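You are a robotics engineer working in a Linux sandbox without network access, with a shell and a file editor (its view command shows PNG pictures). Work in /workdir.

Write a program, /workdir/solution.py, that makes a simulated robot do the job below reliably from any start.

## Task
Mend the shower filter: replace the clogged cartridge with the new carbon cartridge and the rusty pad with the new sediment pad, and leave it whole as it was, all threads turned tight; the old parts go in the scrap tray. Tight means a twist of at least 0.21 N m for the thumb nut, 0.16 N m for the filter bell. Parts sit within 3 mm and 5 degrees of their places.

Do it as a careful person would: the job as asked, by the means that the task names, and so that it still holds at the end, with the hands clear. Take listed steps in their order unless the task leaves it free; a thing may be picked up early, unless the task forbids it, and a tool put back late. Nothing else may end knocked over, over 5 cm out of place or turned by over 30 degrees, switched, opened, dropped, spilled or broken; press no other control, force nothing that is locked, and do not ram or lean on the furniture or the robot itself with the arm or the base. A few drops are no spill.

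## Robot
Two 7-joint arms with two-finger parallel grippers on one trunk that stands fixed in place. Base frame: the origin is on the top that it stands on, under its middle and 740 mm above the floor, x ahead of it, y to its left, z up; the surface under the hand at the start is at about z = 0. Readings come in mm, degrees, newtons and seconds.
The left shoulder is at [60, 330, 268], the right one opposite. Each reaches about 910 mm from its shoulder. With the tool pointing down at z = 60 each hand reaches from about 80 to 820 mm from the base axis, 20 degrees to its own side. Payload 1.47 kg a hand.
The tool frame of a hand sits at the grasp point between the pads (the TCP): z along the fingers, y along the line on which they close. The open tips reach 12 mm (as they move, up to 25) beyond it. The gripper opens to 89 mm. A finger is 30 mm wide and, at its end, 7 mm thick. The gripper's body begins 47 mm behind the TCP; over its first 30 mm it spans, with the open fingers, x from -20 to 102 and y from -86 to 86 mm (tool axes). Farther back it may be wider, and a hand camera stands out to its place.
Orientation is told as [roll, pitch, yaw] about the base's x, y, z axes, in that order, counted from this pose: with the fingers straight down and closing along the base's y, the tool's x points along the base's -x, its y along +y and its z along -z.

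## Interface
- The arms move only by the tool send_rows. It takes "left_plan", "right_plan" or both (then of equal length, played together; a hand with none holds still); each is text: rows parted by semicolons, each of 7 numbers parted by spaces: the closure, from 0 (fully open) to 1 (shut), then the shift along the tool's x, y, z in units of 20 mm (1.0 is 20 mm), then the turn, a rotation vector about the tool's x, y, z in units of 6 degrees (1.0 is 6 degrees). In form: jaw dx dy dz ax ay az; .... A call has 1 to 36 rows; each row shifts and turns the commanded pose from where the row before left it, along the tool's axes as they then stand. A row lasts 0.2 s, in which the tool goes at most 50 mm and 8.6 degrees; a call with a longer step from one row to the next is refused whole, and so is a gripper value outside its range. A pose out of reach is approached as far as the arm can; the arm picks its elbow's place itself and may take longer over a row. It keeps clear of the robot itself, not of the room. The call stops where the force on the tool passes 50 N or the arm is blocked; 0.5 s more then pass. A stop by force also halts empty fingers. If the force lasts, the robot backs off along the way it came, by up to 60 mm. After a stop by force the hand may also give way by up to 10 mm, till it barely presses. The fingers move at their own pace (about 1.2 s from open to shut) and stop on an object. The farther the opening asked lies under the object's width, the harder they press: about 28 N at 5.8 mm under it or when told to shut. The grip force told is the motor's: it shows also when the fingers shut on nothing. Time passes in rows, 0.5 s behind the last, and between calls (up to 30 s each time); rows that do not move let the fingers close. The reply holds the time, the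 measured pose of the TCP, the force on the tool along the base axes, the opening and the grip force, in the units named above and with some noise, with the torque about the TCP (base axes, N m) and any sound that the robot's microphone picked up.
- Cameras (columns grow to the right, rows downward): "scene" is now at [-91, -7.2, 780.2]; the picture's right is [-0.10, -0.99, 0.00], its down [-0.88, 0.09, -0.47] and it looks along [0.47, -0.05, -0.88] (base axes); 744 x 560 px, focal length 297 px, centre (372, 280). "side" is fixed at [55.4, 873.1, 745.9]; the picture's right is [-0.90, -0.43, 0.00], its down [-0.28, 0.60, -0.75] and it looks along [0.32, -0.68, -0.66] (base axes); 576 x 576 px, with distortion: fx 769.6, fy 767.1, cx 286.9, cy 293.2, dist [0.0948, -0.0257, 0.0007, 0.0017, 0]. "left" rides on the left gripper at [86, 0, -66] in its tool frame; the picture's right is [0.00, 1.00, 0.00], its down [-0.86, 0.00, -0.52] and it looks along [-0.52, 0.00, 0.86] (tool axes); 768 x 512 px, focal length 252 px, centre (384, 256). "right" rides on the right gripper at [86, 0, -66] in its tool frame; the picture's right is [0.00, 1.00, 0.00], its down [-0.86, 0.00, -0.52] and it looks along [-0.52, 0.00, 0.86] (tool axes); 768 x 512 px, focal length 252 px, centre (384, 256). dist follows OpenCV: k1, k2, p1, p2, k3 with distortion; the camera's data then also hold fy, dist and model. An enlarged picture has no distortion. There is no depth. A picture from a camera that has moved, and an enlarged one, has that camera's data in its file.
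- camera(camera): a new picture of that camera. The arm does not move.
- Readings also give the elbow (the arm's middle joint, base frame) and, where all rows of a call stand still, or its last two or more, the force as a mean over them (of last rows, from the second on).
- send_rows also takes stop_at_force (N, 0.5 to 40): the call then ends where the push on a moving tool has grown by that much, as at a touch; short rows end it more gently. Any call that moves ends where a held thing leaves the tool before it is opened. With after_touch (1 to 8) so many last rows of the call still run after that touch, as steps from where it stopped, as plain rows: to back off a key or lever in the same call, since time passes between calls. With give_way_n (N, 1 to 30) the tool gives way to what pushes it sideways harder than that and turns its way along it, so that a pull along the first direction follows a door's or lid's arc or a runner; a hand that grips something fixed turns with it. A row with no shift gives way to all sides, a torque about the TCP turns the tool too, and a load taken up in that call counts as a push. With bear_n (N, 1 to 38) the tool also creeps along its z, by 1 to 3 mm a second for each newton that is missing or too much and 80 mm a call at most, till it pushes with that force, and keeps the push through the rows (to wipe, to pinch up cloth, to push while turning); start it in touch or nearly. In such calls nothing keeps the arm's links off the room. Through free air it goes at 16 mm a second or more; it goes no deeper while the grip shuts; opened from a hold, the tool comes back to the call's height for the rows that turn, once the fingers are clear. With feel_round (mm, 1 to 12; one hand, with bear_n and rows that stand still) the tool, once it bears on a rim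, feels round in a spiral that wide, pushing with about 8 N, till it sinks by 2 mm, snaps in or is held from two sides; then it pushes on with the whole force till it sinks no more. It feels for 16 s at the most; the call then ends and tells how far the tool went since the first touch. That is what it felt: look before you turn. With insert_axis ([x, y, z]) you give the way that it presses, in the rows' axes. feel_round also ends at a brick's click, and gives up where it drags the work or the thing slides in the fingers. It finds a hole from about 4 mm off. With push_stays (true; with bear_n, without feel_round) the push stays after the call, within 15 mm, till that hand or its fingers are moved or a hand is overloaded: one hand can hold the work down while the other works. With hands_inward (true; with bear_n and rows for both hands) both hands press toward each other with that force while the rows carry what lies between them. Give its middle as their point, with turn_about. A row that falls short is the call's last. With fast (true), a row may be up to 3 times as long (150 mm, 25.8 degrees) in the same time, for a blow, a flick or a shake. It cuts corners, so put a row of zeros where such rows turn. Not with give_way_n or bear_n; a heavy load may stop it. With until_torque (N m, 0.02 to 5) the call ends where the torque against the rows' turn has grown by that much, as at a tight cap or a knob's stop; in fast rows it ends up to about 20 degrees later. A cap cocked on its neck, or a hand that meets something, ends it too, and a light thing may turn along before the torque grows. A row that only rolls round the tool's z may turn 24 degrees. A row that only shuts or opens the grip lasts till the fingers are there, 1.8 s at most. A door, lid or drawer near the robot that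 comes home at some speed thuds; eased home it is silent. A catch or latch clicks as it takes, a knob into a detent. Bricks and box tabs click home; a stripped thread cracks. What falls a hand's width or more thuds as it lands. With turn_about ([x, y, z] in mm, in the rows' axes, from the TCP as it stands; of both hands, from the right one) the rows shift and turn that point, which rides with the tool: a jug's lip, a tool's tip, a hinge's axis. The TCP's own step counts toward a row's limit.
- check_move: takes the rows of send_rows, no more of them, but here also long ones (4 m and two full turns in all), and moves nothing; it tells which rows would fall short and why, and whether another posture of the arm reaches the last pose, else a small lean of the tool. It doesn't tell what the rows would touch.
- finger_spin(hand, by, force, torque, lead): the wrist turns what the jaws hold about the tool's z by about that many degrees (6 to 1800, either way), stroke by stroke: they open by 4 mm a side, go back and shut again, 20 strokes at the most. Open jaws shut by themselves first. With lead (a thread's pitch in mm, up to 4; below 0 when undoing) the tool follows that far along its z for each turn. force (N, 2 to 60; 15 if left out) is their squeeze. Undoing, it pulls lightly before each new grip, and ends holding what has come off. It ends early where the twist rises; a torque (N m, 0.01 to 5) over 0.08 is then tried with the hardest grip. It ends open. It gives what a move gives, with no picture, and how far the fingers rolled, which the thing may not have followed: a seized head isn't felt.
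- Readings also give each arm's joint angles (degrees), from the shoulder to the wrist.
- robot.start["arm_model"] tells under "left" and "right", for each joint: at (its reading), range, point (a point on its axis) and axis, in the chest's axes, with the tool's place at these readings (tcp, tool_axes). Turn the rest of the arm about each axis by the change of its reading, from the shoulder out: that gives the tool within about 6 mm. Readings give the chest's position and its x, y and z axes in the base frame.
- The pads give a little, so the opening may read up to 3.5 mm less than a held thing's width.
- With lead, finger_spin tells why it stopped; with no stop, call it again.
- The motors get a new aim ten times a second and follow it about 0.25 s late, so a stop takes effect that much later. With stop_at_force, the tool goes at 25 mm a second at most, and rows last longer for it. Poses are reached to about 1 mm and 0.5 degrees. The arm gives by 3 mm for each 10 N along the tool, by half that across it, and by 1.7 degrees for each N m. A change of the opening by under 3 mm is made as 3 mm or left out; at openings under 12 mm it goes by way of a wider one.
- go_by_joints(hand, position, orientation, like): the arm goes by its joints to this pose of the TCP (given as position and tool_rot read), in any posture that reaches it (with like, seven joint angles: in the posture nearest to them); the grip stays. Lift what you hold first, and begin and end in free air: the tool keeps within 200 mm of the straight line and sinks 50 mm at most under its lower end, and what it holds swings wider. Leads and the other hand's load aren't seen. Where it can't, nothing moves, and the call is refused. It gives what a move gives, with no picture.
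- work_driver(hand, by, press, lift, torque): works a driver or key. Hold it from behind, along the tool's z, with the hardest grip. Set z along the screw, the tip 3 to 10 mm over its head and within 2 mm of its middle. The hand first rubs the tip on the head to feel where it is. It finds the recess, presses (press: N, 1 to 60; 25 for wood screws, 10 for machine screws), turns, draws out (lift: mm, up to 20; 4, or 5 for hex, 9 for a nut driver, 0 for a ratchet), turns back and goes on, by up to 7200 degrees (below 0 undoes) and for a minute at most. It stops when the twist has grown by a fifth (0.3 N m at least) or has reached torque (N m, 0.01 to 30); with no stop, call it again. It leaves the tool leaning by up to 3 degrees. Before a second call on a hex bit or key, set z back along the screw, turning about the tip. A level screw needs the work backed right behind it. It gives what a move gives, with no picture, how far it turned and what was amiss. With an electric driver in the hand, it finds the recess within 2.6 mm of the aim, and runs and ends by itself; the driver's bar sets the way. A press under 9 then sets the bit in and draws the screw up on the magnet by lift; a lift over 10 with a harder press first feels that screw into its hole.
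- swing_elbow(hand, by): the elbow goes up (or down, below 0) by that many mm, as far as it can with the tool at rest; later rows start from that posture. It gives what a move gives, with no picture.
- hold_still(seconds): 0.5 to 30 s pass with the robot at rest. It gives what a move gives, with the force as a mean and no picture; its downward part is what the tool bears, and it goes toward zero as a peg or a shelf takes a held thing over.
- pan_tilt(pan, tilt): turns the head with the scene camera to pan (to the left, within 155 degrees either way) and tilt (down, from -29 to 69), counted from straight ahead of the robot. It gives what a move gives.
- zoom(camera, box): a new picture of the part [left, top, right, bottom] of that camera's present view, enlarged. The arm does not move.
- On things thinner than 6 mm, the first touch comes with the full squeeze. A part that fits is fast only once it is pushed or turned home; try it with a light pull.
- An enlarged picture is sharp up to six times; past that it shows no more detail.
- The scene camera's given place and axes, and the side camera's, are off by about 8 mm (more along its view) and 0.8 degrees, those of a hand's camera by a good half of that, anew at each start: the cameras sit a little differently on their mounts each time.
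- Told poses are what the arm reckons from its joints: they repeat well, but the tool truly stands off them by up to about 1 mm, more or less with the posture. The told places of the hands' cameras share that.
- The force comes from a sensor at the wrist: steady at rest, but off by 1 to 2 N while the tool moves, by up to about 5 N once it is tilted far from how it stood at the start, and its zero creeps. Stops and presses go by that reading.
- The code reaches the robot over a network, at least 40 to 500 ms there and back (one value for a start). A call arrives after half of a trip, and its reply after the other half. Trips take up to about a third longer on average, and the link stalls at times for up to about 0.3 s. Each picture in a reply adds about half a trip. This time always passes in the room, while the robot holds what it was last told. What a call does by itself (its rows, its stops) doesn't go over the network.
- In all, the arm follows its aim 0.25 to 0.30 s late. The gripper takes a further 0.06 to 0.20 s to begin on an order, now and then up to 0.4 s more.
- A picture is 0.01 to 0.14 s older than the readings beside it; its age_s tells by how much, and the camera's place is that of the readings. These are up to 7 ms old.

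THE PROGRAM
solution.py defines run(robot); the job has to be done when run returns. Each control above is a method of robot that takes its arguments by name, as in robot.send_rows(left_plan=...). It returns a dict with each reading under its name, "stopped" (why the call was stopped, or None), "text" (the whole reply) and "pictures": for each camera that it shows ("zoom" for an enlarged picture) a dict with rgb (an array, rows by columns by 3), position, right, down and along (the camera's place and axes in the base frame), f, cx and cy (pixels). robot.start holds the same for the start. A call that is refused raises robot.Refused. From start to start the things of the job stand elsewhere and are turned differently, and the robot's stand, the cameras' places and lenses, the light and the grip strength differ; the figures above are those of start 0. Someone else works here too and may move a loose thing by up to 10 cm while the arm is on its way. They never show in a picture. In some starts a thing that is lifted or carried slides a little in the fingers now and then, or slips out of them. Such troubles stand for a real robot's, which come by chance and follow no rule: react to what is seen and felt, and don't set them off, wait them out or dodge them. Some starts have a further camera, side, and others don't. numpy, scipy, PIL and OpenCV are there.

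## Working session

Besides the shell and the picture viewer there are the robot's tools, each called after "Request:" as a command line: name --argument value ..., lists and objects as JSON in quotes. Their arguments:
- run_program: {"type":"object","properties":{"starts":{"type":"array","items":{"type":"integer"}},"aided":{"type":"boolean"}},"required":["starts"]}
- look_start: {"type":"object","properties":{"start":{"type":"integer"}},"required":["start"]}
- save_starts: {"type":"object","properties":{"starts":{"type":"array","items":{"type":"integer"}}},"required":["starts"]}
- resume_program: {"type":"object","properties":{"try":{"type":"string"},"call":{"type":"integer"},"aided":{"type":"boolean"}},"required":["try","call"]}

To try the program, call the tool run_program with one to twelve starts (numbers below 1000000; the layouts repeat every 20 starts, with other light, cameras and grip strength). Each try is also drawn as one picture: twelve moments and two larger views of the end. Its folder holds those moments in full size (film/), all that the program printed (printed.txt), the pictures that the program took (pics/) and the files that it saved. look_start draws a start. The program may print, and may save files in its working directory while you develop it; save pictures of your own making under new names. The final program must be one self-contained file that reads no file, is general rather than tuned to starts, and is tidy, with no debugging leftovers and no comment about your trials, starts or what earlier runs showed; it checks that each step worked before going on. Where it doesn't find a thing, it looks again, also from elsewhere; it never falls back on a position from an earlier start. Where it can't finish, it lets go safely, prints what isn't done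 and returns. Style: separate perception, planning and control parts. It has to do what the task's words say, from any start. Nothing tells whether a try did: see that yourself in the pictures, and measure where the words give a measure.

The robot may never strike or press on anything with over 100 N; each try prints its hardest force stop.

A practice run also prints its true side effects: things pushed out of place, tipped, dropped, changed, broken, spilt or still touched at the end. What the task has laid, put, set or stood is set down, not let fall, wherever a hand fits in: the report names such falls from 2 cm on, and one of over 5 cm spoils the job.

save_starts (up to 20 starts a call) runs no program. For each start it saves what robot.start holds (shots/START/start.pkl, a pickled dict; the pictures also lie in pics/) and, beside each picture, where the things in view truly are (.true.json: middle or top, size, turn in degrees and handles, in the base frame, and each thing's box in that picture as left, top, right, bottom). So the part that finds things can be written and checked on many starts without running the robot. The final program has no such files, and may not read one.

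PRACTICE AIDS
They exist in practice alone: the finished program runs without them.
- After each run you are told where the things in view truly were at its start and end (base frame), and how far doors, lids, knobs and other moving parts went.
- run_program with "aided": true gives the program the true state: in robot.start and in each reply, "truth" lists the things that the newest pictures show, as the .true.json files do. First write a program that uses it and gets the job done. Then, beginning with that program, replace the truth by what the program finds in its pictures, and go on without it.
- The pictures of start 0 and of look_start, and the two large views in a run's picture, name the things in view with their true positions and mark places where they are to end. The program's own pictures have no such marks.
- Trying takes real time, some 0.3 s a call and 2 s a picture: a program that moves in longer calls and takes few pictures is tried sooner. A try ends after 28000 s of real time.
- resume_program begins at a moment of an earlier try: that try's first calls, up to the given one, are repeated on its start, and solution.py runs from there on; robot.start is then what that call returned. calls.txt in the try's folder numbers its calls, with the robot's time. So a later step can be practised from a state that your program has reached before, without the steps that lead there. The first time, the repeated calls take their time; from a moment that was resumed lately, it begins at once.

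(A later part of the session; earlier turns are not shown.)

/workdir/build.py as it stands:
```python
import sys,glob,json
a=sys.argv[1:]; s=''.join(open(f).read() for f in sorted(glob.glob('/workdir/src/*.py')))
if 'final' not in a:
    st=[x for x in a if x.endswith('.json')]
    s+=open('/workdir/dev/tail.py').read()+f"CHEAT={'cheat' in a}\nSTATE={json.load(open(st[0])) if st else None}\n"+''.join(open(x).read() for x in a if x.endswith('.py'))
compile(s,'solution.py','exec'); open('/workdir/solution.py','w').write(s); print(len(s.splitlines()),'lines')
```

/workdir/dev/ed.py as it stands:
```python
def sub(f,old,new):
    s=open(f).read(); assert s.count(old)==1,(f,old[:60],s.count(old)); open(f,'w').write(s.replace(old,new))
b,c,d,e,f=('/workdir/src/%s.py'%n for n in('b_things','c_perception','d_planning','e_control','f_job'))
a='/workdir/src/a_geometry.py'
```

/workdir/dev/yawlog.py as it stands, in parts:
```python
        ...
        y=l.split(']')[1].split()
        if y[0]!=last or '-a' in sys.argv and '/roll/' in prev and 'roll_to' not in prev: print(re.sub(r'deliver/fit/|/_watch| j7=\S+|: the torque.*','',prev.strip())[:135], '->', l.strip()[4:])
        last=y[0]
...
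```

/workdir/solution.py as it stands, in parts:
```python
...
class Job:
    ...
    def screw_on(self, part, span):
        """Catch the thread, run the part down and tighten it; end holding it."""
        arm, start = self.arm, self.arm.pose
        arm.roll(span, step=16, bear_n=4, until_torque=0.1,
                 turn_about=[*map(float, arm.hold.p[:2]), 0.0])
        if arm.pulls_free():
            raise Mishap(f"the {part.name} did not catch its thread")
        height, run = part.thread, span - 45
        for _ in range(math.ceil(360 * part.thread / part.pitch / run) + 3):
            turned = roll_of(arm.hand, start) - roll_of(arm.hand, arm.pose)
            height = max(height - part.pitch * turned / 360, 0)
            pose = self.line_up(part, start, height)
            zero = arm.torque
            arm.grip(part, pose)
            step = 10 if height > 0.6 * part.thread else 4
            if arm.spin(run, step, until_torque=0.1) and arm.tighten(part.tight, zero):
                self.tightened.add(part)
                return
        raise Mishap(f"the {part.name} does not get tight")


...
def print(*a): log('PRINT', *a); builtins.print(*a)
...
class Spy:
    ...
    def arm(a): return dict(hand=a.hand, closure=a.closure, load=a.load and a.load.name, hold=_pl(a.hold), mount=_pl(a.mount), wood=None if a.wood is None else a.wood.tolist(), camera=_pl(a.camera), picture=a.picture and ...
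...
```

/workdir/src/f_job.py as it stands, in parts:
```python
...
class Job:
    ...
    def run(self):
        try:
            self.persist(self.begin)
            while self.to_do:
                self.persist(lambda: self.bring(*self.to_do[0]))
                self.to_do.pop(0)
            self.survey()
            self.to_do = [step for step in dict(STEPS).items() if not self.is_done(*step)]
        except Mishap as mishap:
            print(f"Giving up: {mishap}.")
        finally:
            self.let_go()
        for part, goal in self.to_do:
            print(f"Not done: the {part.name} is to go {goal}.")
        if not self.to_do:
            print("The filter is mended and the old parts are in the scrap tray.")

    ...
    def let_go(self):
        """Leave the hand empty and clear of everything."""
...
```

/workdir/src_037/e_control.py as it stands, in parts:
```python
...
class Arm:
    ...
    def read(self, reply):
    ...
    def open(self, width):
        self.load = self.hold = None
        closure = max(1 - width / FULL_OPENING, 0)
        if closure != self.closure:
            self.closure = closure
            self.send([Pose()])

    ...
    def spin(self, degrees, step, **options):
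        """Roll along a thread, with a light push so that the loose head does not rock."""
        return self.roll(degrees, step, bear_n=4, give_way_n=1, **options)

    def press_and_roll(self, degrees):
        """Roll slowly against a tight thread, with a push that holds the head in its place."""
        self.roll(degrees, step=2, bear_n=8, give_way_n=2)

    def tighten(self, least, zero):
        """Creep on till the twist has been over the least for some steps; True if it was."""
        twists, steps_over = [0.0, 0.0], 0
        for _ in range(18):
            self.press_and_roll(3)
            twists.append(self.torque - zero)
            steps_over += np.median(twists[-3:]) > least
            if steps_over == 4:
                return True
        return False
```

```bash
cd /workdir && grep -n "^62[0-9] \|^63[0-6] " runs/042_start189/log.txt | cut -d: -f2- | sed 's/deliver\/fit\///; s/ver\/fit\///' | cut -c1-170; cat dev/yaw.py; python dev/yaw.py runs/042_start189
```

```text
620 screw_on/line_up/roll_to/settle t=742.2 l p=[229.0,125.0,148.2] r=[-0.1,-0.4,-90.6] F=[-0.2,-0.2,0.1] Tz=-0.01 j7=165 w=45.9/0  
621 screw_on/line_up/roll_to/settle t=743.2 l p=[229.3,125.1,147.1] r=[-0.2,0.1,-90.6] F=[-0.3,-0.1,0.1] Tz=-0.01 j7=165 w=45.9/0  
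622 screw_on/line_up/roll_to/settle t=744.2 l p=[228.9,124.6,147.4] r=[0.3,0.2,-90.6] F=[-0.2,-0.2,0.2] Tz=-0.01 j7=166 w=45.9/0  
623 zoom screw_on/line_up/measure/zoom
624 screw_on/line_up/settle t=745.7 l p=[228.9,125.5,147.6] r=[-0.2,0.1,-90.6] F=[-0.3,-0.1,0.3] Tz=-0.01 j7=165 w=45.9/0  
625 screw_on/grip t=747.1 l p=[229.3,125.5,147.6] r=[-0.1,-0.1,-90.6] F=[1.9,0.4,0.3] Tz=0.0 j7=165 w=30.0/28  
626 screw_on/spin/roll t=752.4 l p=[228.9,125.7,147.2] r=[-0.1,-0.1,-167.1] F=[-0.3,0.2,1.6] Tz=-0.05 j7=100 w=30.0/28 STOP stopped in row 20 (left hand): the torque grew
627 screw_on/tighten/press_and_roll/roll t=753.4 l p=[228.9,125.7,147.2] r=[-0.1,-0.1,-169.6] F=[-1.8,1.4,7.4] Tz=0.06 j7=98 w=30.0/28  
628 screw_on/tighten/press_and_roll/roll t=754.4 l p=[228.9,125.7,147.1] r=[0.0,-0.1,-172.4] F=[-1.7,-1.3,7.4] Tz=0.06 j7=96 w=30.0/29  
629 screw_on/tighten/press_and_roll/roll t=755.4 l p=[228.9,125.8,147.1] r=[0.2,-0.1,-175.5] F=[-2.1,0.0,7.7] Tz=0.18 j7=93 w=30.0/28  
630 screw_on/tighten/press_and_roll/roll t=756.4 l p=[229.0,125.9,147.0] r=[0.3,-0.2,-178.2] F=[-2.0,-0.8,7.2] Tz=0.12 j7=90 w=30.0/27  
631 screw_on/tighten/press_and_roll/roll t=757.4 l p=[229.0,125.9,146.9] r=[0.3,-0.2,178.9] F=[-2.1,-1.1,7.6] Tz=0.23 j7=88 w=30.0/28  
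632 screw_on/tighten/press_and_roll/roll t=758.4 l p=[229.2,125.9,146.8] r=[0.4,-0.2,175.7] F=[-2.0,-0.3,9.0] Tz=0.26 j7=85 w=30.0/28  
633 screw_on/tighten/press_and_roll/roll t=759.4 l p=[229.1,125.9,146.5] r=[0.3,-0.1,172.8] F=[-1.4,-1.1,6.5] Tz=0.26 j7=83 w=30.0/28  
634 screw_on/tighten/press_and_roll/roll t=760.4 l p=[229.2,125.9,146.2] r=[0.3,-0.1,169.6] F=[-1.4,-0.2,7.1] Tz=0.24 j7=80 w=30.0/28  
635 screw_on/tighten/press_and_roll/roll t=761.4 l p=[229.0,126.0,146.0] r=[0.3,0.0,166.4] F=[-0.8,0.1,7.1] Tz=0.18 j7=77 w=29.7/28  
636 deliver/release/open t=763.0 l p=[229.0,126.0,145.9] r=[0.3,0.1,166.4] F=[-0.3,-0.1,0.1] Tz=0.0 j7=77 w=45.5/0  
import sys,json,glob
for d in sys.argv[1:]:
    m=json.load(open(d+'/meta.json')); out=[]; last=None
    for e in m:
        T=e['truth'].get('filter head')
        if T:
            k=(T['centre'][0],T['centre'][1],T['yaw'])
            if last is None or abs(k[2]-last[2])>=2 or abs(k[0]-last[0])+abs(k[1]-last[1])>=3: out.append(f"{e['n']}[{len(e['stack'])}]:{k[0]:.0f},{k[1]:.0f},{k[2]:.0f}"); last=k
    print(d[-8:],' '.join(out))
start189 11[5]:230,128,-101 162[4]:230,126,-103
```

```bash
cd /workdir && cat > /tmp/e4.py <<'EOF'
exec(open('/workdir/dev/ed.py').read())
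s=open(e).read(); i=s.index('    def tighten(self')
open(e,'w').write(s[:i]+'''    def tighten(self, least, zero):
        """Creep on till the twist is far or long over the least; give the most that lasted."""
        readings, lasting = [0.0, 0.0], []
        for _ in range(18):
            self.press_and_roll(3)
            readings.append(self.torque - zero)
            lasting.append(np.median(readings[-3:]))
            if lasting[-1] > 1.5 * least or sum(twist > least for twist in lasting) == 7:
                break
        return max(lasting)


''')
sub(f,"""            if arm.spin(run, step, until_torque=0.1) and arm.tighten(part.tight, zero):
                self.tightened.add(part)
                return
""","""            if arm.spin(run, step, until_torque=0.1):
                twist = arm.tighten(part.tight, zero)
                if twist > 1.15 * part.tight:
                    print(f"The {part.name} is turned tight with {twist:.2f} N m.")
                    self.tightened.add(part)
                    return
""")
EOF
python /tmp/e4.py; tail -c 200 src/e_control.py | cat -A | tail -4; python build.py final; awk 'length>100{print FILENAME": "FNR": "length}' solution.py; python -m pyflakes solution.py 2>&1 | head; python -m pycodestyle --max-line-length=100 solution.py 2>&1 | head; python - <<'EOF'
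import re,ast,collections
s=open('/workdir/solution.py').read(); t=ast.parse(s)
names=[n.name for n in ast.walk(t) if isinstance(n,(ast.FunctionDef,ast.ClassDef))]+[x.id for n in t.body if isinstance(n,ast.Assign) for tg in n.targets for x in ast.walk(tg) if isinstance(x,ast.Name)]
print([n for n in set(names) if len(re.findall(r'\b'+n+r'\b',s))<2])
print([m for m in ('contextlib','functools','itertools','math','re','replace','ndimage') if len(re.findall(r'\b'+m+r'\b',s))<2])
EOF
```

```text
                break$
        return max(lasting)$
$
$
1841 lines
python3.13: No module named pyflakes
python3.13: No module named pycodestyle
['__matmul__', '__call__']
[]
```

```bash
cd /workdir && cat > /tmp/e5.py <<'EOF'
exec(open('/workdir/dev/ed.py').read())
sub(f,"""        except Mishap as mishap:
            print(f"Giving up: {mishap}.")
        finally:
            self.let_go()
""","""        except Exception as trouble:    # whatever went wrong, the hand has to end clear
            print(f"Giving up: {trouble}.")
        self.let_go()
""")
EOF
python /tmp/e5.py; python build.py final; rm -rf src_044; cp -r src src_044
```

```text
1840 lines
```

Request:
run_program --starts '[220,221,222,223,224,225,226,227,228,229]' --aided false

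```text
start 220: the program ran to its end; ended at 1009 s after 663 calls; force stops 0; side effects: none; picture: runs/044_start220/film.png
truly, at the start (base frame, mm): filter head middle [205.0, 23.0, 64.0], turned -45.0 degrees; new carbon cartridge middle [231.0, 245.0, 27.0], turned -54.0 degrees; mineral ring middle [205.0, 23.0, 96.0], turned -45.0 degrees; new sediment pad middle [322.0, 256.0, 14.0], turned 78.0 degrees; thumb nut middle [205.0, 23.0, 123.0], turned -45.0 degrees; filter bell middle [205.0, 23.0, 102.0], turned -45.0 degrees; clogged cartridge middle [205.0, 23.0, 67.0], turned -45.0 degrees; rusty pad middle [205.0, 23.0, 110.0], turned -45.0 degrees; scrap top [285.0, -145.0, 4.0], turned -90.0 degrees; shower filter leaflet middle [509.0, 392.0, 133.0], turned -93.0 degrees; spares board middle [294.0, 211.0, 4.0], turned -77.0 degrees; yellow t-shirt middle [470.0, -46.0, 28.0], its own corners (two of the hem, then the upper outer ends) [[407.0, -28.0, 2.0], [436.0, -115.0, 2.0], [466.0, -142.0, 1.0], [426.0, 36.0, 1.0]], the middle of its top edge [570.0, -67.0, 2.0], 20% lying open; scrap tray middle [285.0, -145.0, 15.0], turned -90.0 degrees; folded blue t-shirt middle [467.0, -375.0, 31.0], turned -89.0 degrees
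truly, at the end (base frame, mm): filter head middle [203.0, 22.0, 64.0], turned -48.0 degrees; new carbon cartridge middle [203.0, 22.0, 67.0], turned -95.0 degrees; mineral ring middle [204.0, 23.0, 96.0], turned -17.0 degrees; new sediment pad middle [202.0, 22.0, 110.0], turned 24.0 degrees; thumb nut middle [203.0, 22.0, 123.0], turned -29.0 degrees; filter bell middle [203.0, 22.0, 102.0], turned 15.0 degrees; clogged cartridge middle [285.0, -111.0, 25.0], turned -66.0 degrees; rusty pad middle [285.0, -181.0, 10.0], turned -69.0 degrees; scrap top [285.0, -145.0, 4.0], turned -90.0 degrees; scrap tray middle [285.0, -145.0, 15.0], turned -90.0 degrees
truly, parts that move: pink mailer right wall top turns from 90 (shut) to 0 (open) degrees: 0 at the start, 0 to 0 on the way, 0 at the end; pink mailer right inner wall turns from 90 (shut) to 0 (open) degrees: 0 at the start, 0 to 0 on the way, 0 at the end; pink mailer right outer wall turns from 90 (shut) to 0 (open) degrees: -0 at the start, -0 to -0 on the way, -0 at the end
The thumb nut is turned tight with 0.42 N m.
The filter bell is turned tight with 0.24 N m.
The filter is mended and the old parts are in the scrap tray.

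start 221: the program ran to its end; ended at 969 s after 799 calls; force stops 0; side effects: none; picture: runs/044_start221/film.png
truly, at the start (base frame, mm): filter head middle [191.0, 174.0, 64.0], turned -110.0 degrees; new carbon cartridge middle [238.0, 472.0, 29.0], turned 54.0 degrees; mineral ring middle [191.0, 174.0, 96.0], turned -110.0 degrees; new sediment pad middle [259.0, 381.0, 14.0], turned 51.0 degrees; thumb nut middle [191.0, 174.0, 123.0], turned -110.0 degrees; filter bell middle [191.0, 174.0, 102.0], turned -110.0 degrees; clogged cartridge middle [191.0, 174.0, 67.0], turned -110.0 degrees; rusty pad middle [191.0, 174.0, 110.0], turned -110.0 degrees; scrap top [276.0, 1.0, 4.0], turned -92.0 degrees; yellow t-shirt middle [470.0, 104.0, 28.0], its own corners (two of the hem, then the upper outer ends) [[407.0, 122.0, 2.0], [436.0, 35.0, 2.0], [466.0, 8.0, 1.0], [426.0, 186.0, 1.0]], the middle of its top edge [570.0, 83.0, 2.0], 20% lying open; shower filter leaflet middle [491.0, 556.0, 133.0], turned -93.0 degrees; spares board middle [269.0, 406.0, 4.0], turned -86.0 degrees; scrap tray middle [276.0, 1.0, 15.0], turned -92.0 degrees; folded blue t-shirt middle [467.0, -225.0, 31.0], turned -89.0 degrees; folded blue t-shirt middle [477.0, -221.0, 10.0], turned -91.0 degrees
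truly, at the end (base frame, mm): filter head middle [194.0, 174.0, 64.0], turned -107.0 degrees; new carbon cartridge middle [194.0, 174.0, 67.0], turned -29.0 degrees; mineral ring middle [194.0, 174.0, 96.0], turned -69.0 degrees; new sediment pad middle [194.0, 174.0, 110.0], turned -12.0 degrees; thumb nut middle [194.0, 174.0, 123.0], turned -92.0 degrees; filter bell middle [194.0, 174.0, 102.0], turned -59.0 degrees; clogged cartridge middle [277.0, 34.0, 25.0], turned -166.0 degrees; rusty pad middle [274.0, -35.0, 10.0], turned -167.0 degrees; scrap top [276.0, 1.0, 4.0], turned -92.0 degrees; scrap tray middle [276.0, 1.0, 15.0], turned -92.0 degrees
The thumb nut is turned tight with 0.33 N m.
The filter bell is turned tight with 0.29 N m.
The filter is mended and the old parts are in the scrap tray.

start 222: the program ran to its end; ended at 1105 s after 654 calls; force stops 0; side effects: none; picture: runs/044_start222/film.png
truly, at the start (base frame, mm): filter head middle [171.0, -7.0, 64.0], turned -84.0 degrees; new carbon cartridge middle [188.0, 243.0, 26.0], turned -21.0 degrees; mineral ring middle [171.0, -7.0, 96.0], turned -84.0 degrees; new sediment pad middle [283.0, 197.0, 14.0], turned 128.0 degrees; thumb nut middle [171.0, -7.0, 123.0], turned -84.0 degrees; filter bell middle [171.0, -7.0, 102.0], turned -84.0 degrees; clogged cartridge middle [171.0, -7.0, 67.0], turned -84.0 degrees; rusty pad middle [171.0, -7.0, 110.0], turned -84.0 degrees; scrap top [232.0, -168.0, 4.0], turned -90.0 degrees; shower filter leaflet middle [455.0, 247.0, 133.0], turned -90.0 degrees; spares board middle [245.0, 209.0, 4.0], turned -94.0 degrees; yellow t-shirt middle [420.0, -96.0, 28.0], its own corners (two of the hem, then the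 upper outer ends) [[357.0, -78.0, 2.0], [386.0, -165.0, 2.0], [416.0, -192.0, 1.0], [376.0, -14.0, 1.0]], the middle of its top edge [520.0, -117.0, 2.0], 20% lying open; scrap tray middle [232.0, -168.0, 15.0], turned -90.0 degrees; folded blue t-shirt middle [417.0, -425.0, 31.0], turned -89.0 degrees; folded blue t-shirt middle [427.0, -420.0, 10.0], turned -91.0 degrees
truly, at the end (base frame, mm): filter head middle [171.0, -7.0, 64.0], turned -86.0 degrees; new carbon cartridge middle [171.0, -8.0, 67.0], turned -59.0 degrees; mineral ring middle [172.0, -7.0, 96.0], turned -47.0 degrees; new sediment pad middle [172.0, -7.0, 110.0], turned 91.0 degrees; thumb nut middle [171.0, -7.0, 123.0], turned -105.0 degrees; filter bell middle [171.0, -7.0, 102.0], turned -9.0 degrees; clogged cartridge middle [231.0, -204.0, 25.0], turned -128.0 degrees; rusty pad middle [231.0, -133.0, 10.0], turned -73.0 degrees; scrap top [232.0, -168.0, 4.0], turned -90.0 degrees; scrap tray middle [232.0, -168.0, 15.0], turned -90.0 degrees; yellow t-shirt middle [420.0, -96.0, 28.0], its own corners (two of the hem, then the upper outer ends) [[357.0, -78.0, 2.0], [386.0, -165.0, 2.0], [416.0, -192.0, 1.0], [376.0, -14.0, 1.0]], the middle of its top edge [520.0, -117.0, 2.0], 20% lying open; spares board middle [245.0, 209.0, 4.0], turned -94.0 degrees
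truly, parts that move: iron heat dial turns from 0 (shut) to 270 (open) degrees: 0 at the start, 0 to 0 on the way, 0 at the end
The thumb nut is turned tight with 0.34 N m.
The filter bell is turned tight with 0.28 N m.
The filter is mended and the old parts are in the scrap tray.

start 223: the program ran to its end; ended at 1036 s after 722 calls; force stops 0; side effects: none; picture: runs/044_start223/film.png
truly, at the start (base frame, mm): filter head middle [214.0, 71.0, 64.0], turned -71.0 degrees; new carbon cartridge middle [231.0, 350.0, 26.0], turned -110.0 degrees; mineral ring middle [214.0, 71.0, 96.0], turned -71.0 degrees; new sediment pad middle [311.0, 275.0, 14.0], turned -57.0 degrees; filter bell middle [214.0, 71.0, 102.0], turned -71.0 degrees; clogged cartridge middle [214.0, 71.0, 67.0], turned -71.0 degrees; rusty pad middle [214.0, 71.0, 110.0], turned -71.0 degrees; scrap top [285.0, -95.0, 4.0], turned -90.0 degrees; yellow t-shirt middle [470.0, 4.0, 28.0], its own corners (two of the hem, then the upper outer ends) [[407.0, 22.0, 2.0], [436.0, -65.0, 2.0], [466.0, -92.0, 1.0], [426.0, 86.0, 1.0]], the middle of its top edge [570.0, -17.0, 2.0], 20% lying open; scrap tray middle [285.0, -95.0, 15.0], turned -90.0 degrees; shower filter leaflet middle [467.0, 351.0, 133.0], turned -91.0 degrees; folded blue t-shirt middle [467.0, -325.0, 31.0], turned -89.0 degrees; spares board middle [290.0, 291.0, 4.0], turned -92.0 degrees; folded blue t-shirt middle [477.0, -321.0, 10.0], turned -91.0 degrees
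truly, at the end (base frame, mm): filter head middle [214.0, 70.0, 64.0], turned -71.0 degrees; new carbon cartridge middle [214.0, 70.0, 67.0], turned 174.0 degrees; mineral ring middle [214.0, 70.0, 96.0], turned -68.0 degrees; new sediment pad middle [214.0, 70.0, 110.0], turned -83.0 degrees; thumb nut middle [214.0, 70.0, 123.0], turned 169.0 degrees; filter bell middle [214.0, 70.0, 102.0], turned 27.0 degrees; clogged cartridge middle [284.0, -60.0, 25.0], turned -81.0 degrees; rusty pad middle [284.0, -130.0, 10.0], turned -93.0 degrees; scrap top [285.0, -95.0, 4.0], turned -90.0 degrees; scrap tray middle [285.0, -95.0, 15.0], turned -90.0 degrees; yellow t-shirt middle [470.0, 4.0, 28.0], its own corners (two of the hem, then the upper outer ends) [[407.0, 22.0, 2.0], [436.0, -65.0, 2.0], [466.0, -92.0, 1.0], [426.0, 86.0, 1.0]], the middle of its top edge [570.0, -17.0, 2.0], 20% lying open
Trouble: the clogged cartridge left the fingers.
Trouble: the new carbon cartridge is not where it was expected.
The thumb nut is turned tight with 0.34 N m.
The filter bell is turned tight with 0.24 N m.
The filter is mended and the old parts are in the scrap tray.

start 224: the program ran to its end; ended at 1040 s after 727 calls; force stops 0; side effects: none; picture: runs/044_start224/film.png
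truly, at the start (base frame, mm): filter head middle [145.0, -22.0, 64.0], turned -72.0 degrees; new carbon cartridge middle [250.0, 227.0, 26.0], turned -108.0 degrees; mineral ring middle [145.0, -22.0, 96.0], turned -72.0 degrees; new sediment pad middle [174.0, 147.0, 14.0], turned -97.0 degrees; thumb nut middle [145.0, -22.0, 123.0], turned -72.0 degrees; filter bell middle [145.0, -22.0, 102.0], turned -72.0 degrees; clogged cartridge middle [145.0, -22.0, 67.0], turned -72.0 degrees; rusty pad middle [145.0, -22.0, 110.0], turned -72.0 degrees; scrap top [201.0, -207.0, 4.0], turned -92.0 degrees; folded blue t-shirt middle [367.0, -425.0, 31.0], turned -89.0 degrees; folded blue t-shirt middle [377.0, -420.0, 10.0], turned -91.0 degrees; yellow t-shirt middle [370.0, -96.0, 28.0], its own corners (two of the hem, then the upper outer ends) [[307.0, -78.0, 2.0], [336.0, -165.0, 2.0], [366.0, -192.0, 1.0], [326.0, -14.0, 1.0]], the middle of its top edge [470.0, -117.0, 2.0], 20% lying open; scrap tray middle [201.0, -207.0, 15.0], turned -92.0 degrees; shower filter leaflet middle [405.0, 340.0, 133.0], turned -94.0 degrees; iron heat dial middle [720.0, -125.0, 218.0], turned to 0.0 degrees (shut 0.0, open 270.0); spares board middle [194.0, 185.0, 4.0], turned -86.0 degrees
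truly, at the end (base frame, mm): filter head middle [153.0, -19.0, 64.0], turned 95.0 degrees; new carbon cartridge middle [153.0, -19.0, 67.0], turned -53.0 degrees; mineral ring middle [152.0, -19.0, 96.0], turned 82.0 degrees; new sediment pad middle [152.0, -19.0, 110.0], turned -103.0 degrees; thumb nut middle [153.0, -19.0, 123.0], turned -108.0 degrees; filter bell middle [153.0, -19.0, 102.0], turned 142.0 degrees; clogged cartridge middle [199.0, -240.0, 25.0], turned 126.0 degrees; rusty pad middle [205.0, -172.0, 10.0], turned 124.0 degrees; scrap top [201.0, -207.0, 4.0], turned -92.0 degrees; yellow t-shirt middle [370.0, -96.0, 28.0], its own corners (two of the hem, then the upper outer ends) [[307.0, -78.0, 2.0], [336.0, -165.0, 2.0], [366.0, -192.0, 1.0], [326.0, -14.0, 1.0]], the middle of its top edge [470.0, -117.0, 2.0], 20% lying open; spares board middle [194.0, 185.0, 4.0], turned -86.0 degrees; scrap tray middle [201.0, -207.0, 15.0], turned -92.0 degrees
truly, parts that move: iron heat dial turns from 0 (shut) to 270 (open) degrees: 0 at the start, 0 to 0 on the way, 0 at the end
Trouble: the filter bell left the fingers.
The thumb nut is turned tight with 0.32 N m.
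The filter bell is turned tight with 0.26 N m.
The filter is mended and the old parts are in the scrap tray.

start 225: the program ran to its end; ended at 1096 s after 641 calls; force stops 0; side effects: none; picture: runs/044_start225/film.png
truly, at the start (base frame, mm): filter head middle [251.0, 65.0, 64.0], turned -114.0 degrees; new carbon cartridge middle [232.0, 337.0, 26.0], turned -101.0 degrees; mineral ring middle [251.0, 65.0, 96.0], turned -114.0 degrees; new sediment pad middle [238.0, 215.0, 14.0], turned 119.0 degrees; filter bell middle [251.0, 65.0, 102.0], turned -114.0 degrees; clogged cartridge middle [251.0, 65.0, 67.0], turned -114.0 degrees; rusty pad middle [251.0, 65.0, 110.0], turned -114.0 degrees; scrap top [282.0, -156.0, 4.0], turned -86.0 degrees; shower filter leaflet middle [515.0, 311.0, 133.0], turned -92.0 degrees; yellow t-shirt middle [470.0, -46.0, 28.0], its own corners (two of the hem, then the upper outer ends) [[407.0, -28.0, 2.0], [436.0, -115.0, 2.0], [466.0, -142.0, 1.0], [426.0, 36.0, 1.0]], the middle of its top edge [570.0, -67.0, 2.0], 20% lying open; spares board middle [284.0, 260.0, 4.0], turned -97.0 degrees; scrap tray middle [282.0, -156.0, 15.0], turned -86.0 degrees; folded blue t-shirt middle [467.0, -375.0, 31.0], turned -89.0 degrees; folded blue t-shirt middle [477.0, -370.0, 10.0], turned -91.0 degrees
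truly, at the end (base frame, mm): filter head middle [252.0, 65.0, 64.0], turned -115.0 degrees; new carbon cartridge middle [253.0, 65.0, 67.0], turned 122.0 degrees; mineral ring middle [253.0, 65.0, 96.0], turned -95.0 degrees; new sediment pad middle [252.0, 65.0, 110.0], turned 96.0 degrees; thumb nut middle [252.0, 65.0, 123.0], turned -140.0 degrees; filter bell middle [252.0, 65.0, 102.0], turned -18.0 degrees; clogged cartridge middle [280.0, -121.0, 25.0], turned -131.0 degrees; rusty pad middle [284.0, -189.0, 10.0], turned -174.0 degrees; scrap top [282.0, -156.0, 4.0], turned -86.0 degrees; scrap tray middle [282.0, -156.0, 15.0], turned -86.0 degrees
Trouble: the new carbon cartridge is not where it was expected.
The thumb nut is turned tight with 0.33 N m.
The filter bell is turned tight with 0.25 N m.
The filter is mended and the old parts are in the scrap tray.

start 226: the program ran to its end; ended at 1012 s after 643 calls; force stops 0; side effects: none; picture: runs/044_start226/film.png
truly, at the start (base frame, mm): filter head middle [227.0, 20.0, 64.0], turned -76.0 degrees; new carbon cartridge middle [285.0, 270.0, 29.0], turned -166.0 degrees; mineral ring middle [227.0, 20.0, 96.0], turned -76.0 degrees; new sediment pad middle [315.0, 184.0, 14.0], turned 147.0 degrees; thumb nut middle [227.0, 20.0, 123.0], turned -76.0 degrees; filter bell middle [227.0, 20.0, 102.0], turned -76.0 degrees; clogged cartridge middle [227.0, 20.0, 67.0], turned -76.0 degrees; rusty pad middle [227.0, 20.0, 110.0], turned -76.0 degrees; scrap top [280.0, -193.0, 4.0], turned -73.0 degrees; shower filter leaflet middle [484.0, 327.0, 133.0], turned -94.0 degrees; scrap tray middle [280.0, -193.0, 15.0], turned -73.0 degrees; spares board middle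 [295.0, 192.0, 4.0], turned -86.0 degrees; yellow t-shirt middle [470.0, -96.0, 28.0], its own corners (two of the hem, then the upper outer ends) [[407.0, -78.0, 2.0], [436.0, -165.0, 2.0], [466.0, -192.0, 1.0], [426.0, -14.0, 1.0]], the middle of its top edge [570.0, -117.0, 2.0], 20% lying open; folded blue t-shirt middle [467.0, -425.0, 31.0], turned -89.0 degrees; folded blue t-shirt middle [477.0, -420.0, 10.0], turned -91.0 degrees
truly, at the end (base frame, mm): filter head middle [232.0, 21.0, 64.0], turned -75.0 degrees; new carbon cartridge middle [231.0, 21.0, 67.0], turned 153.0 degrees; mineral ring middle [232.0, 22.0, 96.0], turned -71.0 degrees; new sediment pad middle [232.0, 21.0, 110.0], turned 126.0 degrees; thumb nut middle [232.0, 21.0, 123.0], turned 33.0 degrees; filter bell middle [232.0, 21.0, 102.0], turned -25.0 degrees; clogged cartridge middle [272.0, -160.0, 25.0], turned -91.0 degrees; rusty pad middle [289.0, -227.0, 10.0], turned -117.0 degrees; scrap top [280.0, -193.0, 4.0], turned -73.0 degrees; scrap tray middle [280.0, -193.0, 15.0], turned -73.0 degrees; spares board middle [295.0, 192.0, 4.0], turned -86.0 degrees
The thumb nut is turned tight with 0.32 N m.
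The filter bell is turned tight with 0.25 N m.
The filter is mended and the old parts are in the scrap tray.

start 227: the program ran to its end; ended at 797 s after 516 calls; force stops 0; side effects: none; picture: runs/044_start227/film.png
truly, at the start (base frame, mm): filter head middle [107.0, -114.0, 64.0], turned -107.0 degrees; new carbon cartridge middle [136.0, 194.0, 26.0], turned 69.0 degrees; mineral ring middle [107.0, -114.0, 96.0], turned -107.0 degrees; new sediment pad middle [154.0, 110.0, 14.0], turned -123.0 degrees; thumb nut middle [107.0, -114.0, 123.0], turned -107.0 degrees; filter bell middle [107.0, -114.0, 102.0], turned -107.0 degrees; clogged cartridge middle [107.0, -114.0, 67.0], turned -107.0 degrees; rusty pad middle [107.0, -114.0, 110.0], turned -107.0 degrees; scrap top [187.0, -307.0, 4.0], turned -95.0 degrees; iron heat dial middle [720.0, -225.0, 218.0], turned to 0.0 degrees (shut 0.0, open 270.0); iron middle [720.0, -240.0, 215.0], turned 90.0 degrees; yellow t-shirt middle [370.0, -196.0, 28.0], its own corners (two of the hem, then the upper outer ends) [[307.0, -178.0, 2.0], [336.0, -265.0, 2.0], [366.0, -292.0, 1.0], [326.0, -114.0, 1.0]], the middle of its top edge [470.0, -217.0, 2.0], 20% lying open; ironing board middle [720.0, -550.0, -301.0], turned 90.0 degrees; creased napkin middle [718.0, -648.0, 140.0], its own corners [[874.0, -808.0, 140.0], [868.0, -505.0, 141.0], [581.0, -499.0, 141.0], [587.0, -802.0, 140.0]], 100% lying open; folded blue t-shirt middle [367.0, -525.0, 31.0], turned -89.0 degrees; shower filter leaflet middle [393.0, 263.0, 133.0], turned -82.0 degrees
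truly, at the end (base frame, mm): filter head middle [107.0, -114.0, 64.0], turned -106.0 degrees; new carbon cartridge middle [136.0, 194.0, 26.0], turned 69.0 degrees; mineral ring middle [391.0, -41.0, 8.0], turned -131.0 degrees; new sediment pad middle [154.0, 110.0, 14.0], turned -123.0 degrees; thumb nut middle [221.0, -151.0, 7.0], turned 93.0 degrees; filter bell middle [240.0, 8.0, 66.0], turned -157.0 degrees; clogged cartridge middle [107.0, -114.0, 67.0], turned -106.0 degrees; rusty pad middle [190.0, -287.0, 10.0], turned -11.0 degrees; scrap top [187.0, -307.0, 4.0], turned -95.0 degrees; spares board middle [197.0, 140.0, 4.0], turned -91.0 degrees; folded blue t-shirt middle [367.0, -525.0, 31.0], turned -89.0 degrees; shower filter leaflet middle [393.0, 263.0, 133.0], turned -82.0 degrees; yellow t-shirt middle [370.0, -196.0, 28.0], its own corners (two of the hem, then the upper outer ends) [[307.0, -178.0, 2.0], [336.0, -265.0, 2.0], [366.0, -292.0, 1.0], [326.0, -114.0, 1.0]], the middle of its top edge [470.0, -217.0, 2.0], 20% lying open
truly, parts that move: iron heat dial turns from 0 (shut) to 270 (open) degrees: 0 at the start, 0 to 0 on the way, 0 at the end
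Trouble: the left arm cannot bring the clogged cartridge in the scrap tray.
Trouble: the right arm cannot bring the clogged cartridge in the scrap tray.
Trouble: the left arm cannot bring the clogged cartridge in the scrap tray.
Trouble: the right arm cannot bring the clogged cartridge in the scrap tray.
Trouble: the left arm cannot bring the clogged cartridge in the scrap tray.
Trouble: the right arm cannot bring the clogged cartridge in the scrap tray.
Trouble: the left arm cannot bring the clogged cartridge in the scrap tray.
Giving up: the left arm cannot bring the clogged cartridge in the scrap tray.
Not done: the clogged cartridge is to go in the scrap tray.
Not done: the new carbon cartridge is to go on the filter.
Not done: the mineral ring is to go on the filter.
Not done: the new sediment pad is to go on the filter.
Not done: the thumb nut is to go on the filter.
Not done: the filter bell is to go on the filter.

start 228: the program ran to its end; ended at 1883 s after 1024 calls; force stops 0; side effects: none; picture: runs/044_start228/film.png
truly, at the start (base frame, mm): filter head middle [180.0, -46.0, 64.0], turned -126.0 degrees; new carbon cartridge middle [332.0, 227.0, 21.0], turned 13.0 degrees; mineral ring middle [180.0, -46.0, 96.0], turned -126.0 degrees; new sediment pad middle [293.0, 54.0, 14.0], turned 173.0 degrees; thumb nut middle [180.0, -46.0, 123.0], turned -126.0 degrees; filter bell middle [180.0, -46.0, 102.0], turned -126.0 degrees; clogged cartridge middle [180.0, -46.0, 67.0], turned -126.0 degrees; rusty pad middle [180.0, -46.0, 110.0], turned -126.0 degrees; scrap top [297.0, -234.0, 4.0], turned -83.0 degrees; yellow t-shirt middle [470.0, -146.0, 28.0], its own corners (two of the hem, then the upper outer ends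) [[407.0, -128.0, 2.0], [436.0, -215.0, 2.0], [466.0, -242.0, 1.0], [426.0, -64.0, 1.0]], the middle of its top edge [570.0, -167.0, 2.0], 20% lying open; scrap tray middle [297.0, -234.0, 15.0], turned -83.0 degrees; shower filter leaflet middle [514.0, 275.0, 133.0], turned -91.0 degrees; folded blue t-shirt middle [467.0, -475.0, 31.0], turned -89.0 degrees; spares board middle [267.0, 133.0, 4.0], turned -82.0 degrees; folded blue t-shirt middle [477.0, -470.0, 10.0], turned -91.0 degrees; iron heat dial middle [820.0, -175.0, 218.0], turned to 0.0 degrees (shut 0.0, open 270.0)
truly, at the end (base frame, mm): filter head middle [193.0, -49.0, 64.0], turned -115.0 degrees; new carbon cartridge middle [192.0, -50.0, 67.0], turned -22.0 degrees; mineral ring middle [193.0, -49.0, 96.0], turned -125.0 degrees; new sediment pad middle [193.0, -50.0, 110.0], turned 152.0 degrees; thumb nut middle [193.0, -49.0, 123.0], turned 91.0 degrees; filter bell middle [193.0, -49.0, 102.0], turned -168.0 degrees; clogged cartridge middle [294.0, -201.0, 25.0], turned -117.0 degrees; rusty pad middle [300.0, -269.0, 10.0], turned -158.0 degrees; scrap top [297.0, -234.0, 4.0], turned -83.0 degrees; spares board middle [267.0, 133.0, 4.0], turned -82.0 degrees
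truly, parts that move: iron heat dial turns from 0 (shut) to 270 (open) degrees: 0 at the start, 0 to 0 on the way, 0 at the end
Trouble: the filter bell left the fingers.
Trouble: the filter bell does not come off.
Trouble: the filter bell does not come off.
The thumb nut is turned tight with 0.38 N m.
The filter bell is turned tight with 0.25 N m.
The filter is mended and the old parts are in the scrap tray.

start 229: the program ran to its end; ended at 978 s after 722 calls; force stops 0; side effects: none; picture: runs/044_start229/film.png
truly, at the start (base frame, mm): filter head middle [230.0, 128.0, 64.0], turned -101.0 degrees; new carbon cartridge middle [256.0, 328.0, 29.0], turned 29.0 degrees; mineral ring middle [230.0, 128.0, 96.0], turned -101.0 degrees; new sediment pad middle [334.0, 214.0, 13.0], turned 102.0 degrees; thumb nut middle [230.0, 128.0, 123.0], turned -101.0 degrees; filter bell middle [230.0, 128.0, 102.0], turned -101.0 degrees; clogged cartridge middle [230.0, 128.0, 67.0], turned -101.0 degrees; rusty pad middle [230.0, 128.0, 110.0], turned -101.0 degrees; scrap top [288.0, -79.0, 4.0], turned -102.0 degrees; yellow t-shirt middle [470.0, 4.0, 28.0], its own corners (two of the hem, then the upper outer ends) [[407.0, 22.0, 2.0], [436.0, -65.0, 2.0], [466.0, -92.0, 1.0], [426.0, 86.0, 1.0]], the middle of its top edge [570.0, -17.0, 2.0], 20% lying open; shower filter leaflet middle [497.0, 330.0, 133.0], turned -88.0 degrees; scrap tray middle [288.0, -79.0, 15.0], turned -102.0 degrees; iron heat dial middle [820.0, -25.0, 218.0], turned to 0.0 degrees (shut 0.0, open 270.0); spares board middle [290.0, 295.0, 4.0], turned -90.0 degrees; iron middle [820.0, -40.0, 215.0], turned 90.0 degrees; folded blue t-shirt middle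 [467.0, -325.0, 31.0], turned -89.0 degrees
truly, at the end (base frame, mm): filter head middle [231.0, 127.0, 64.0], turned -102.0 degrees; new carbon cartridge middle [232.0, 127.0, 67.0], turned -5.0 degrees; mineral ring middle [232.0, 127.0, 96.0], turned -103.0 degrees; new sediment pad middle [232.0, 127.0, 110.0], turned 80.0 degrees; thumb nut middle [231.0, 127.0, 123.0], turned -35.0 degrees; filter bell middle [231.0, 127.0, 102.0], turned -68.0 degrees; clogged cartridge middle [296.0, -46.0, 25.0], turned -122.0 degrees; rusty pad middle [281.0, -113.0, 10.0], turned -162.0 degrees; scrap top [288.0, -79.0, 4.0], turned -102.0 degrees; scrap tray middle [288.0, -79.0, 15.0], turned -102.0 degrees; yellow t-shirt middle [470.0, 4.0, 28.0], its own corners (two of the hem, then the upper outer ends) [[407.0, 22.0, 2.0], [436.0, -65.0, 2.0], [466.0, -92.0, 1.0], [426.0, 86.0, 1.0]], the middle of its top edge [570.0, -17.0, 2.0], 20% lying open
truly, parts that move: iron heat dial turns from 0 (shut) to 270 (open) degrees: 0 at the start, 0 to 0 on the way, 0 at the end
The thumb nut is turned tight with 0.35 N m.
The filter bell is turned tight with 0.26 N m.
The filter is mended and the old parts are in the scrap tray.
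```

```bash
cd /workdir; ls runs/044_start227 runs/044_start227/pics | head -20; ls runs/*_start{107,127,147,167,187}/state_*.json 2>/dev/null | cut -d/ -f2 | uniq; head -5 runs/044_start227/calls.txt; grep -c . runs/044_start227/calls.txt
```

```text
runs/044_start227:
calls.txt
film
film.png
pics
printed.txt
solution.py

runs/044_start227/pics:
000_left.json
000_left.png
000_right.json
000_right.png
000_scene.json
000_scene.png
000_side.json
000_side.png
012_left.json
012_left.png
013_zoom.json
013_start107
018_start127
024_start147
031_start167
038_start187
1 1.0 s send_rows
2 2.5 s send_rows
3 7.2 s go_by_joints
4 10.8 s go_by_joints
5 11.3 s check_move
516
```

View /workdir/runs/044_start227/film.png

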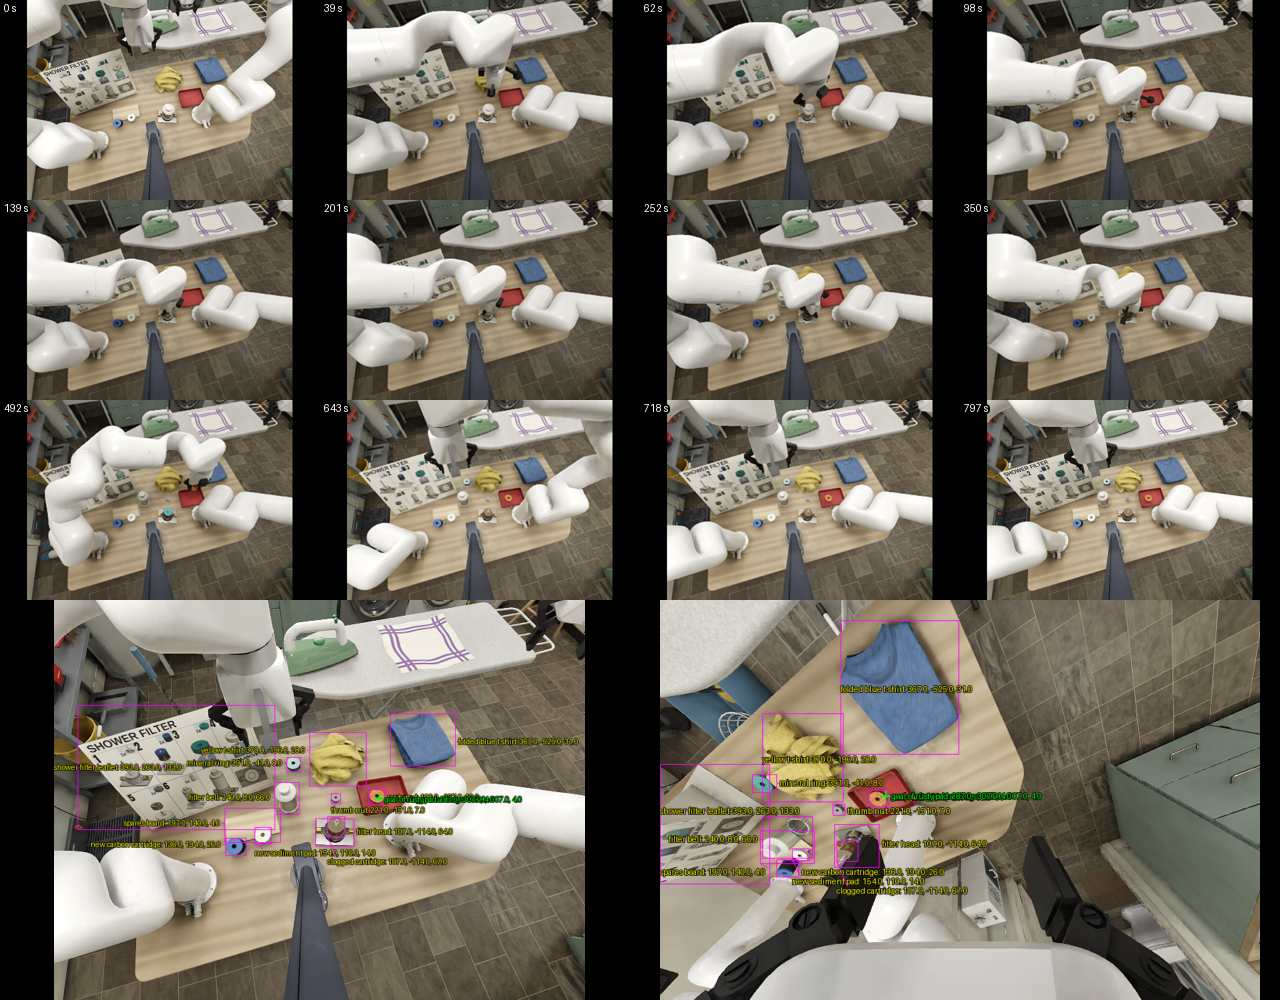

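```bash
cd /workdir && for d in 013_start107 018_start127 024_start147 031_start167 038_start187; do echo $d; grep -A40 "==== \(rusty pad\|clogged\)" runs/$d/log.txt | grep "release/open" | cut -c1-90; done; grep -A34 "==== clogged" runs/038_start187/log.txt | grep check | head -5 | cut -c1-200; python build.py
```

```text
013_start107
255 set_down/release/open t=454.5 l p=[190.5,-270.2,28.4] r=[-0.1,-0.1,80.0] F=[0.4,0.0,0.
512 let_go/set_down/release/open t=753.7 l p=[240.5,-61.1,43.9] r=[0.1,0.3,155.0] F=[0.4,0
018_start127
024_start147
249 deliver/release/open t=423.6 l p=[191.5,-263.7,29.2] r=[-0.1,0.3,94.8] F=[-0.7,0.1,0.0
285 deliver/release/open t=490.9 l p=[410.1,-40.4,24.9] r=[-0.1,0.0,-145.1] F=[-0.5,0.2,0.
031_start167
038_start187
308 check ip/choose_placing/gets_to/can_follow/reaches row 4, 5, 6 (row 4: the arm would meet the other arm; short by 34.0 mm and 12.0 degrees; no clear posture reac
309 check ip/choose_placing/gets_to/can_follow/reaches row 3, 4, 5 (row 3: the arm would meet the other arm; short by 33.0 mm and 10.0 degrees; no clear posture reac
310 check ip/choose_placing/gets_to/can_follow/reaches row 4, 5, 6 (row 4: the arm would meet the other arm; short by 37.0 mm and 12.0 degrees; no clear posture reac
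311 check ip/choose_placing/gets_to/can_follow/reaches row 4, 5, 6 (row 4: the arm would meet the other arm; short by 12.0 mm and 5.0 degrees; no clear posture reach
312 check ip/choose_placing/gets_to/can_follow/reaches row 3, 4, 5 (row 3: the arm would meet the other arm; short by 9.0 mm and 2.0 degrees; no clear posture reache
1953 lines
```

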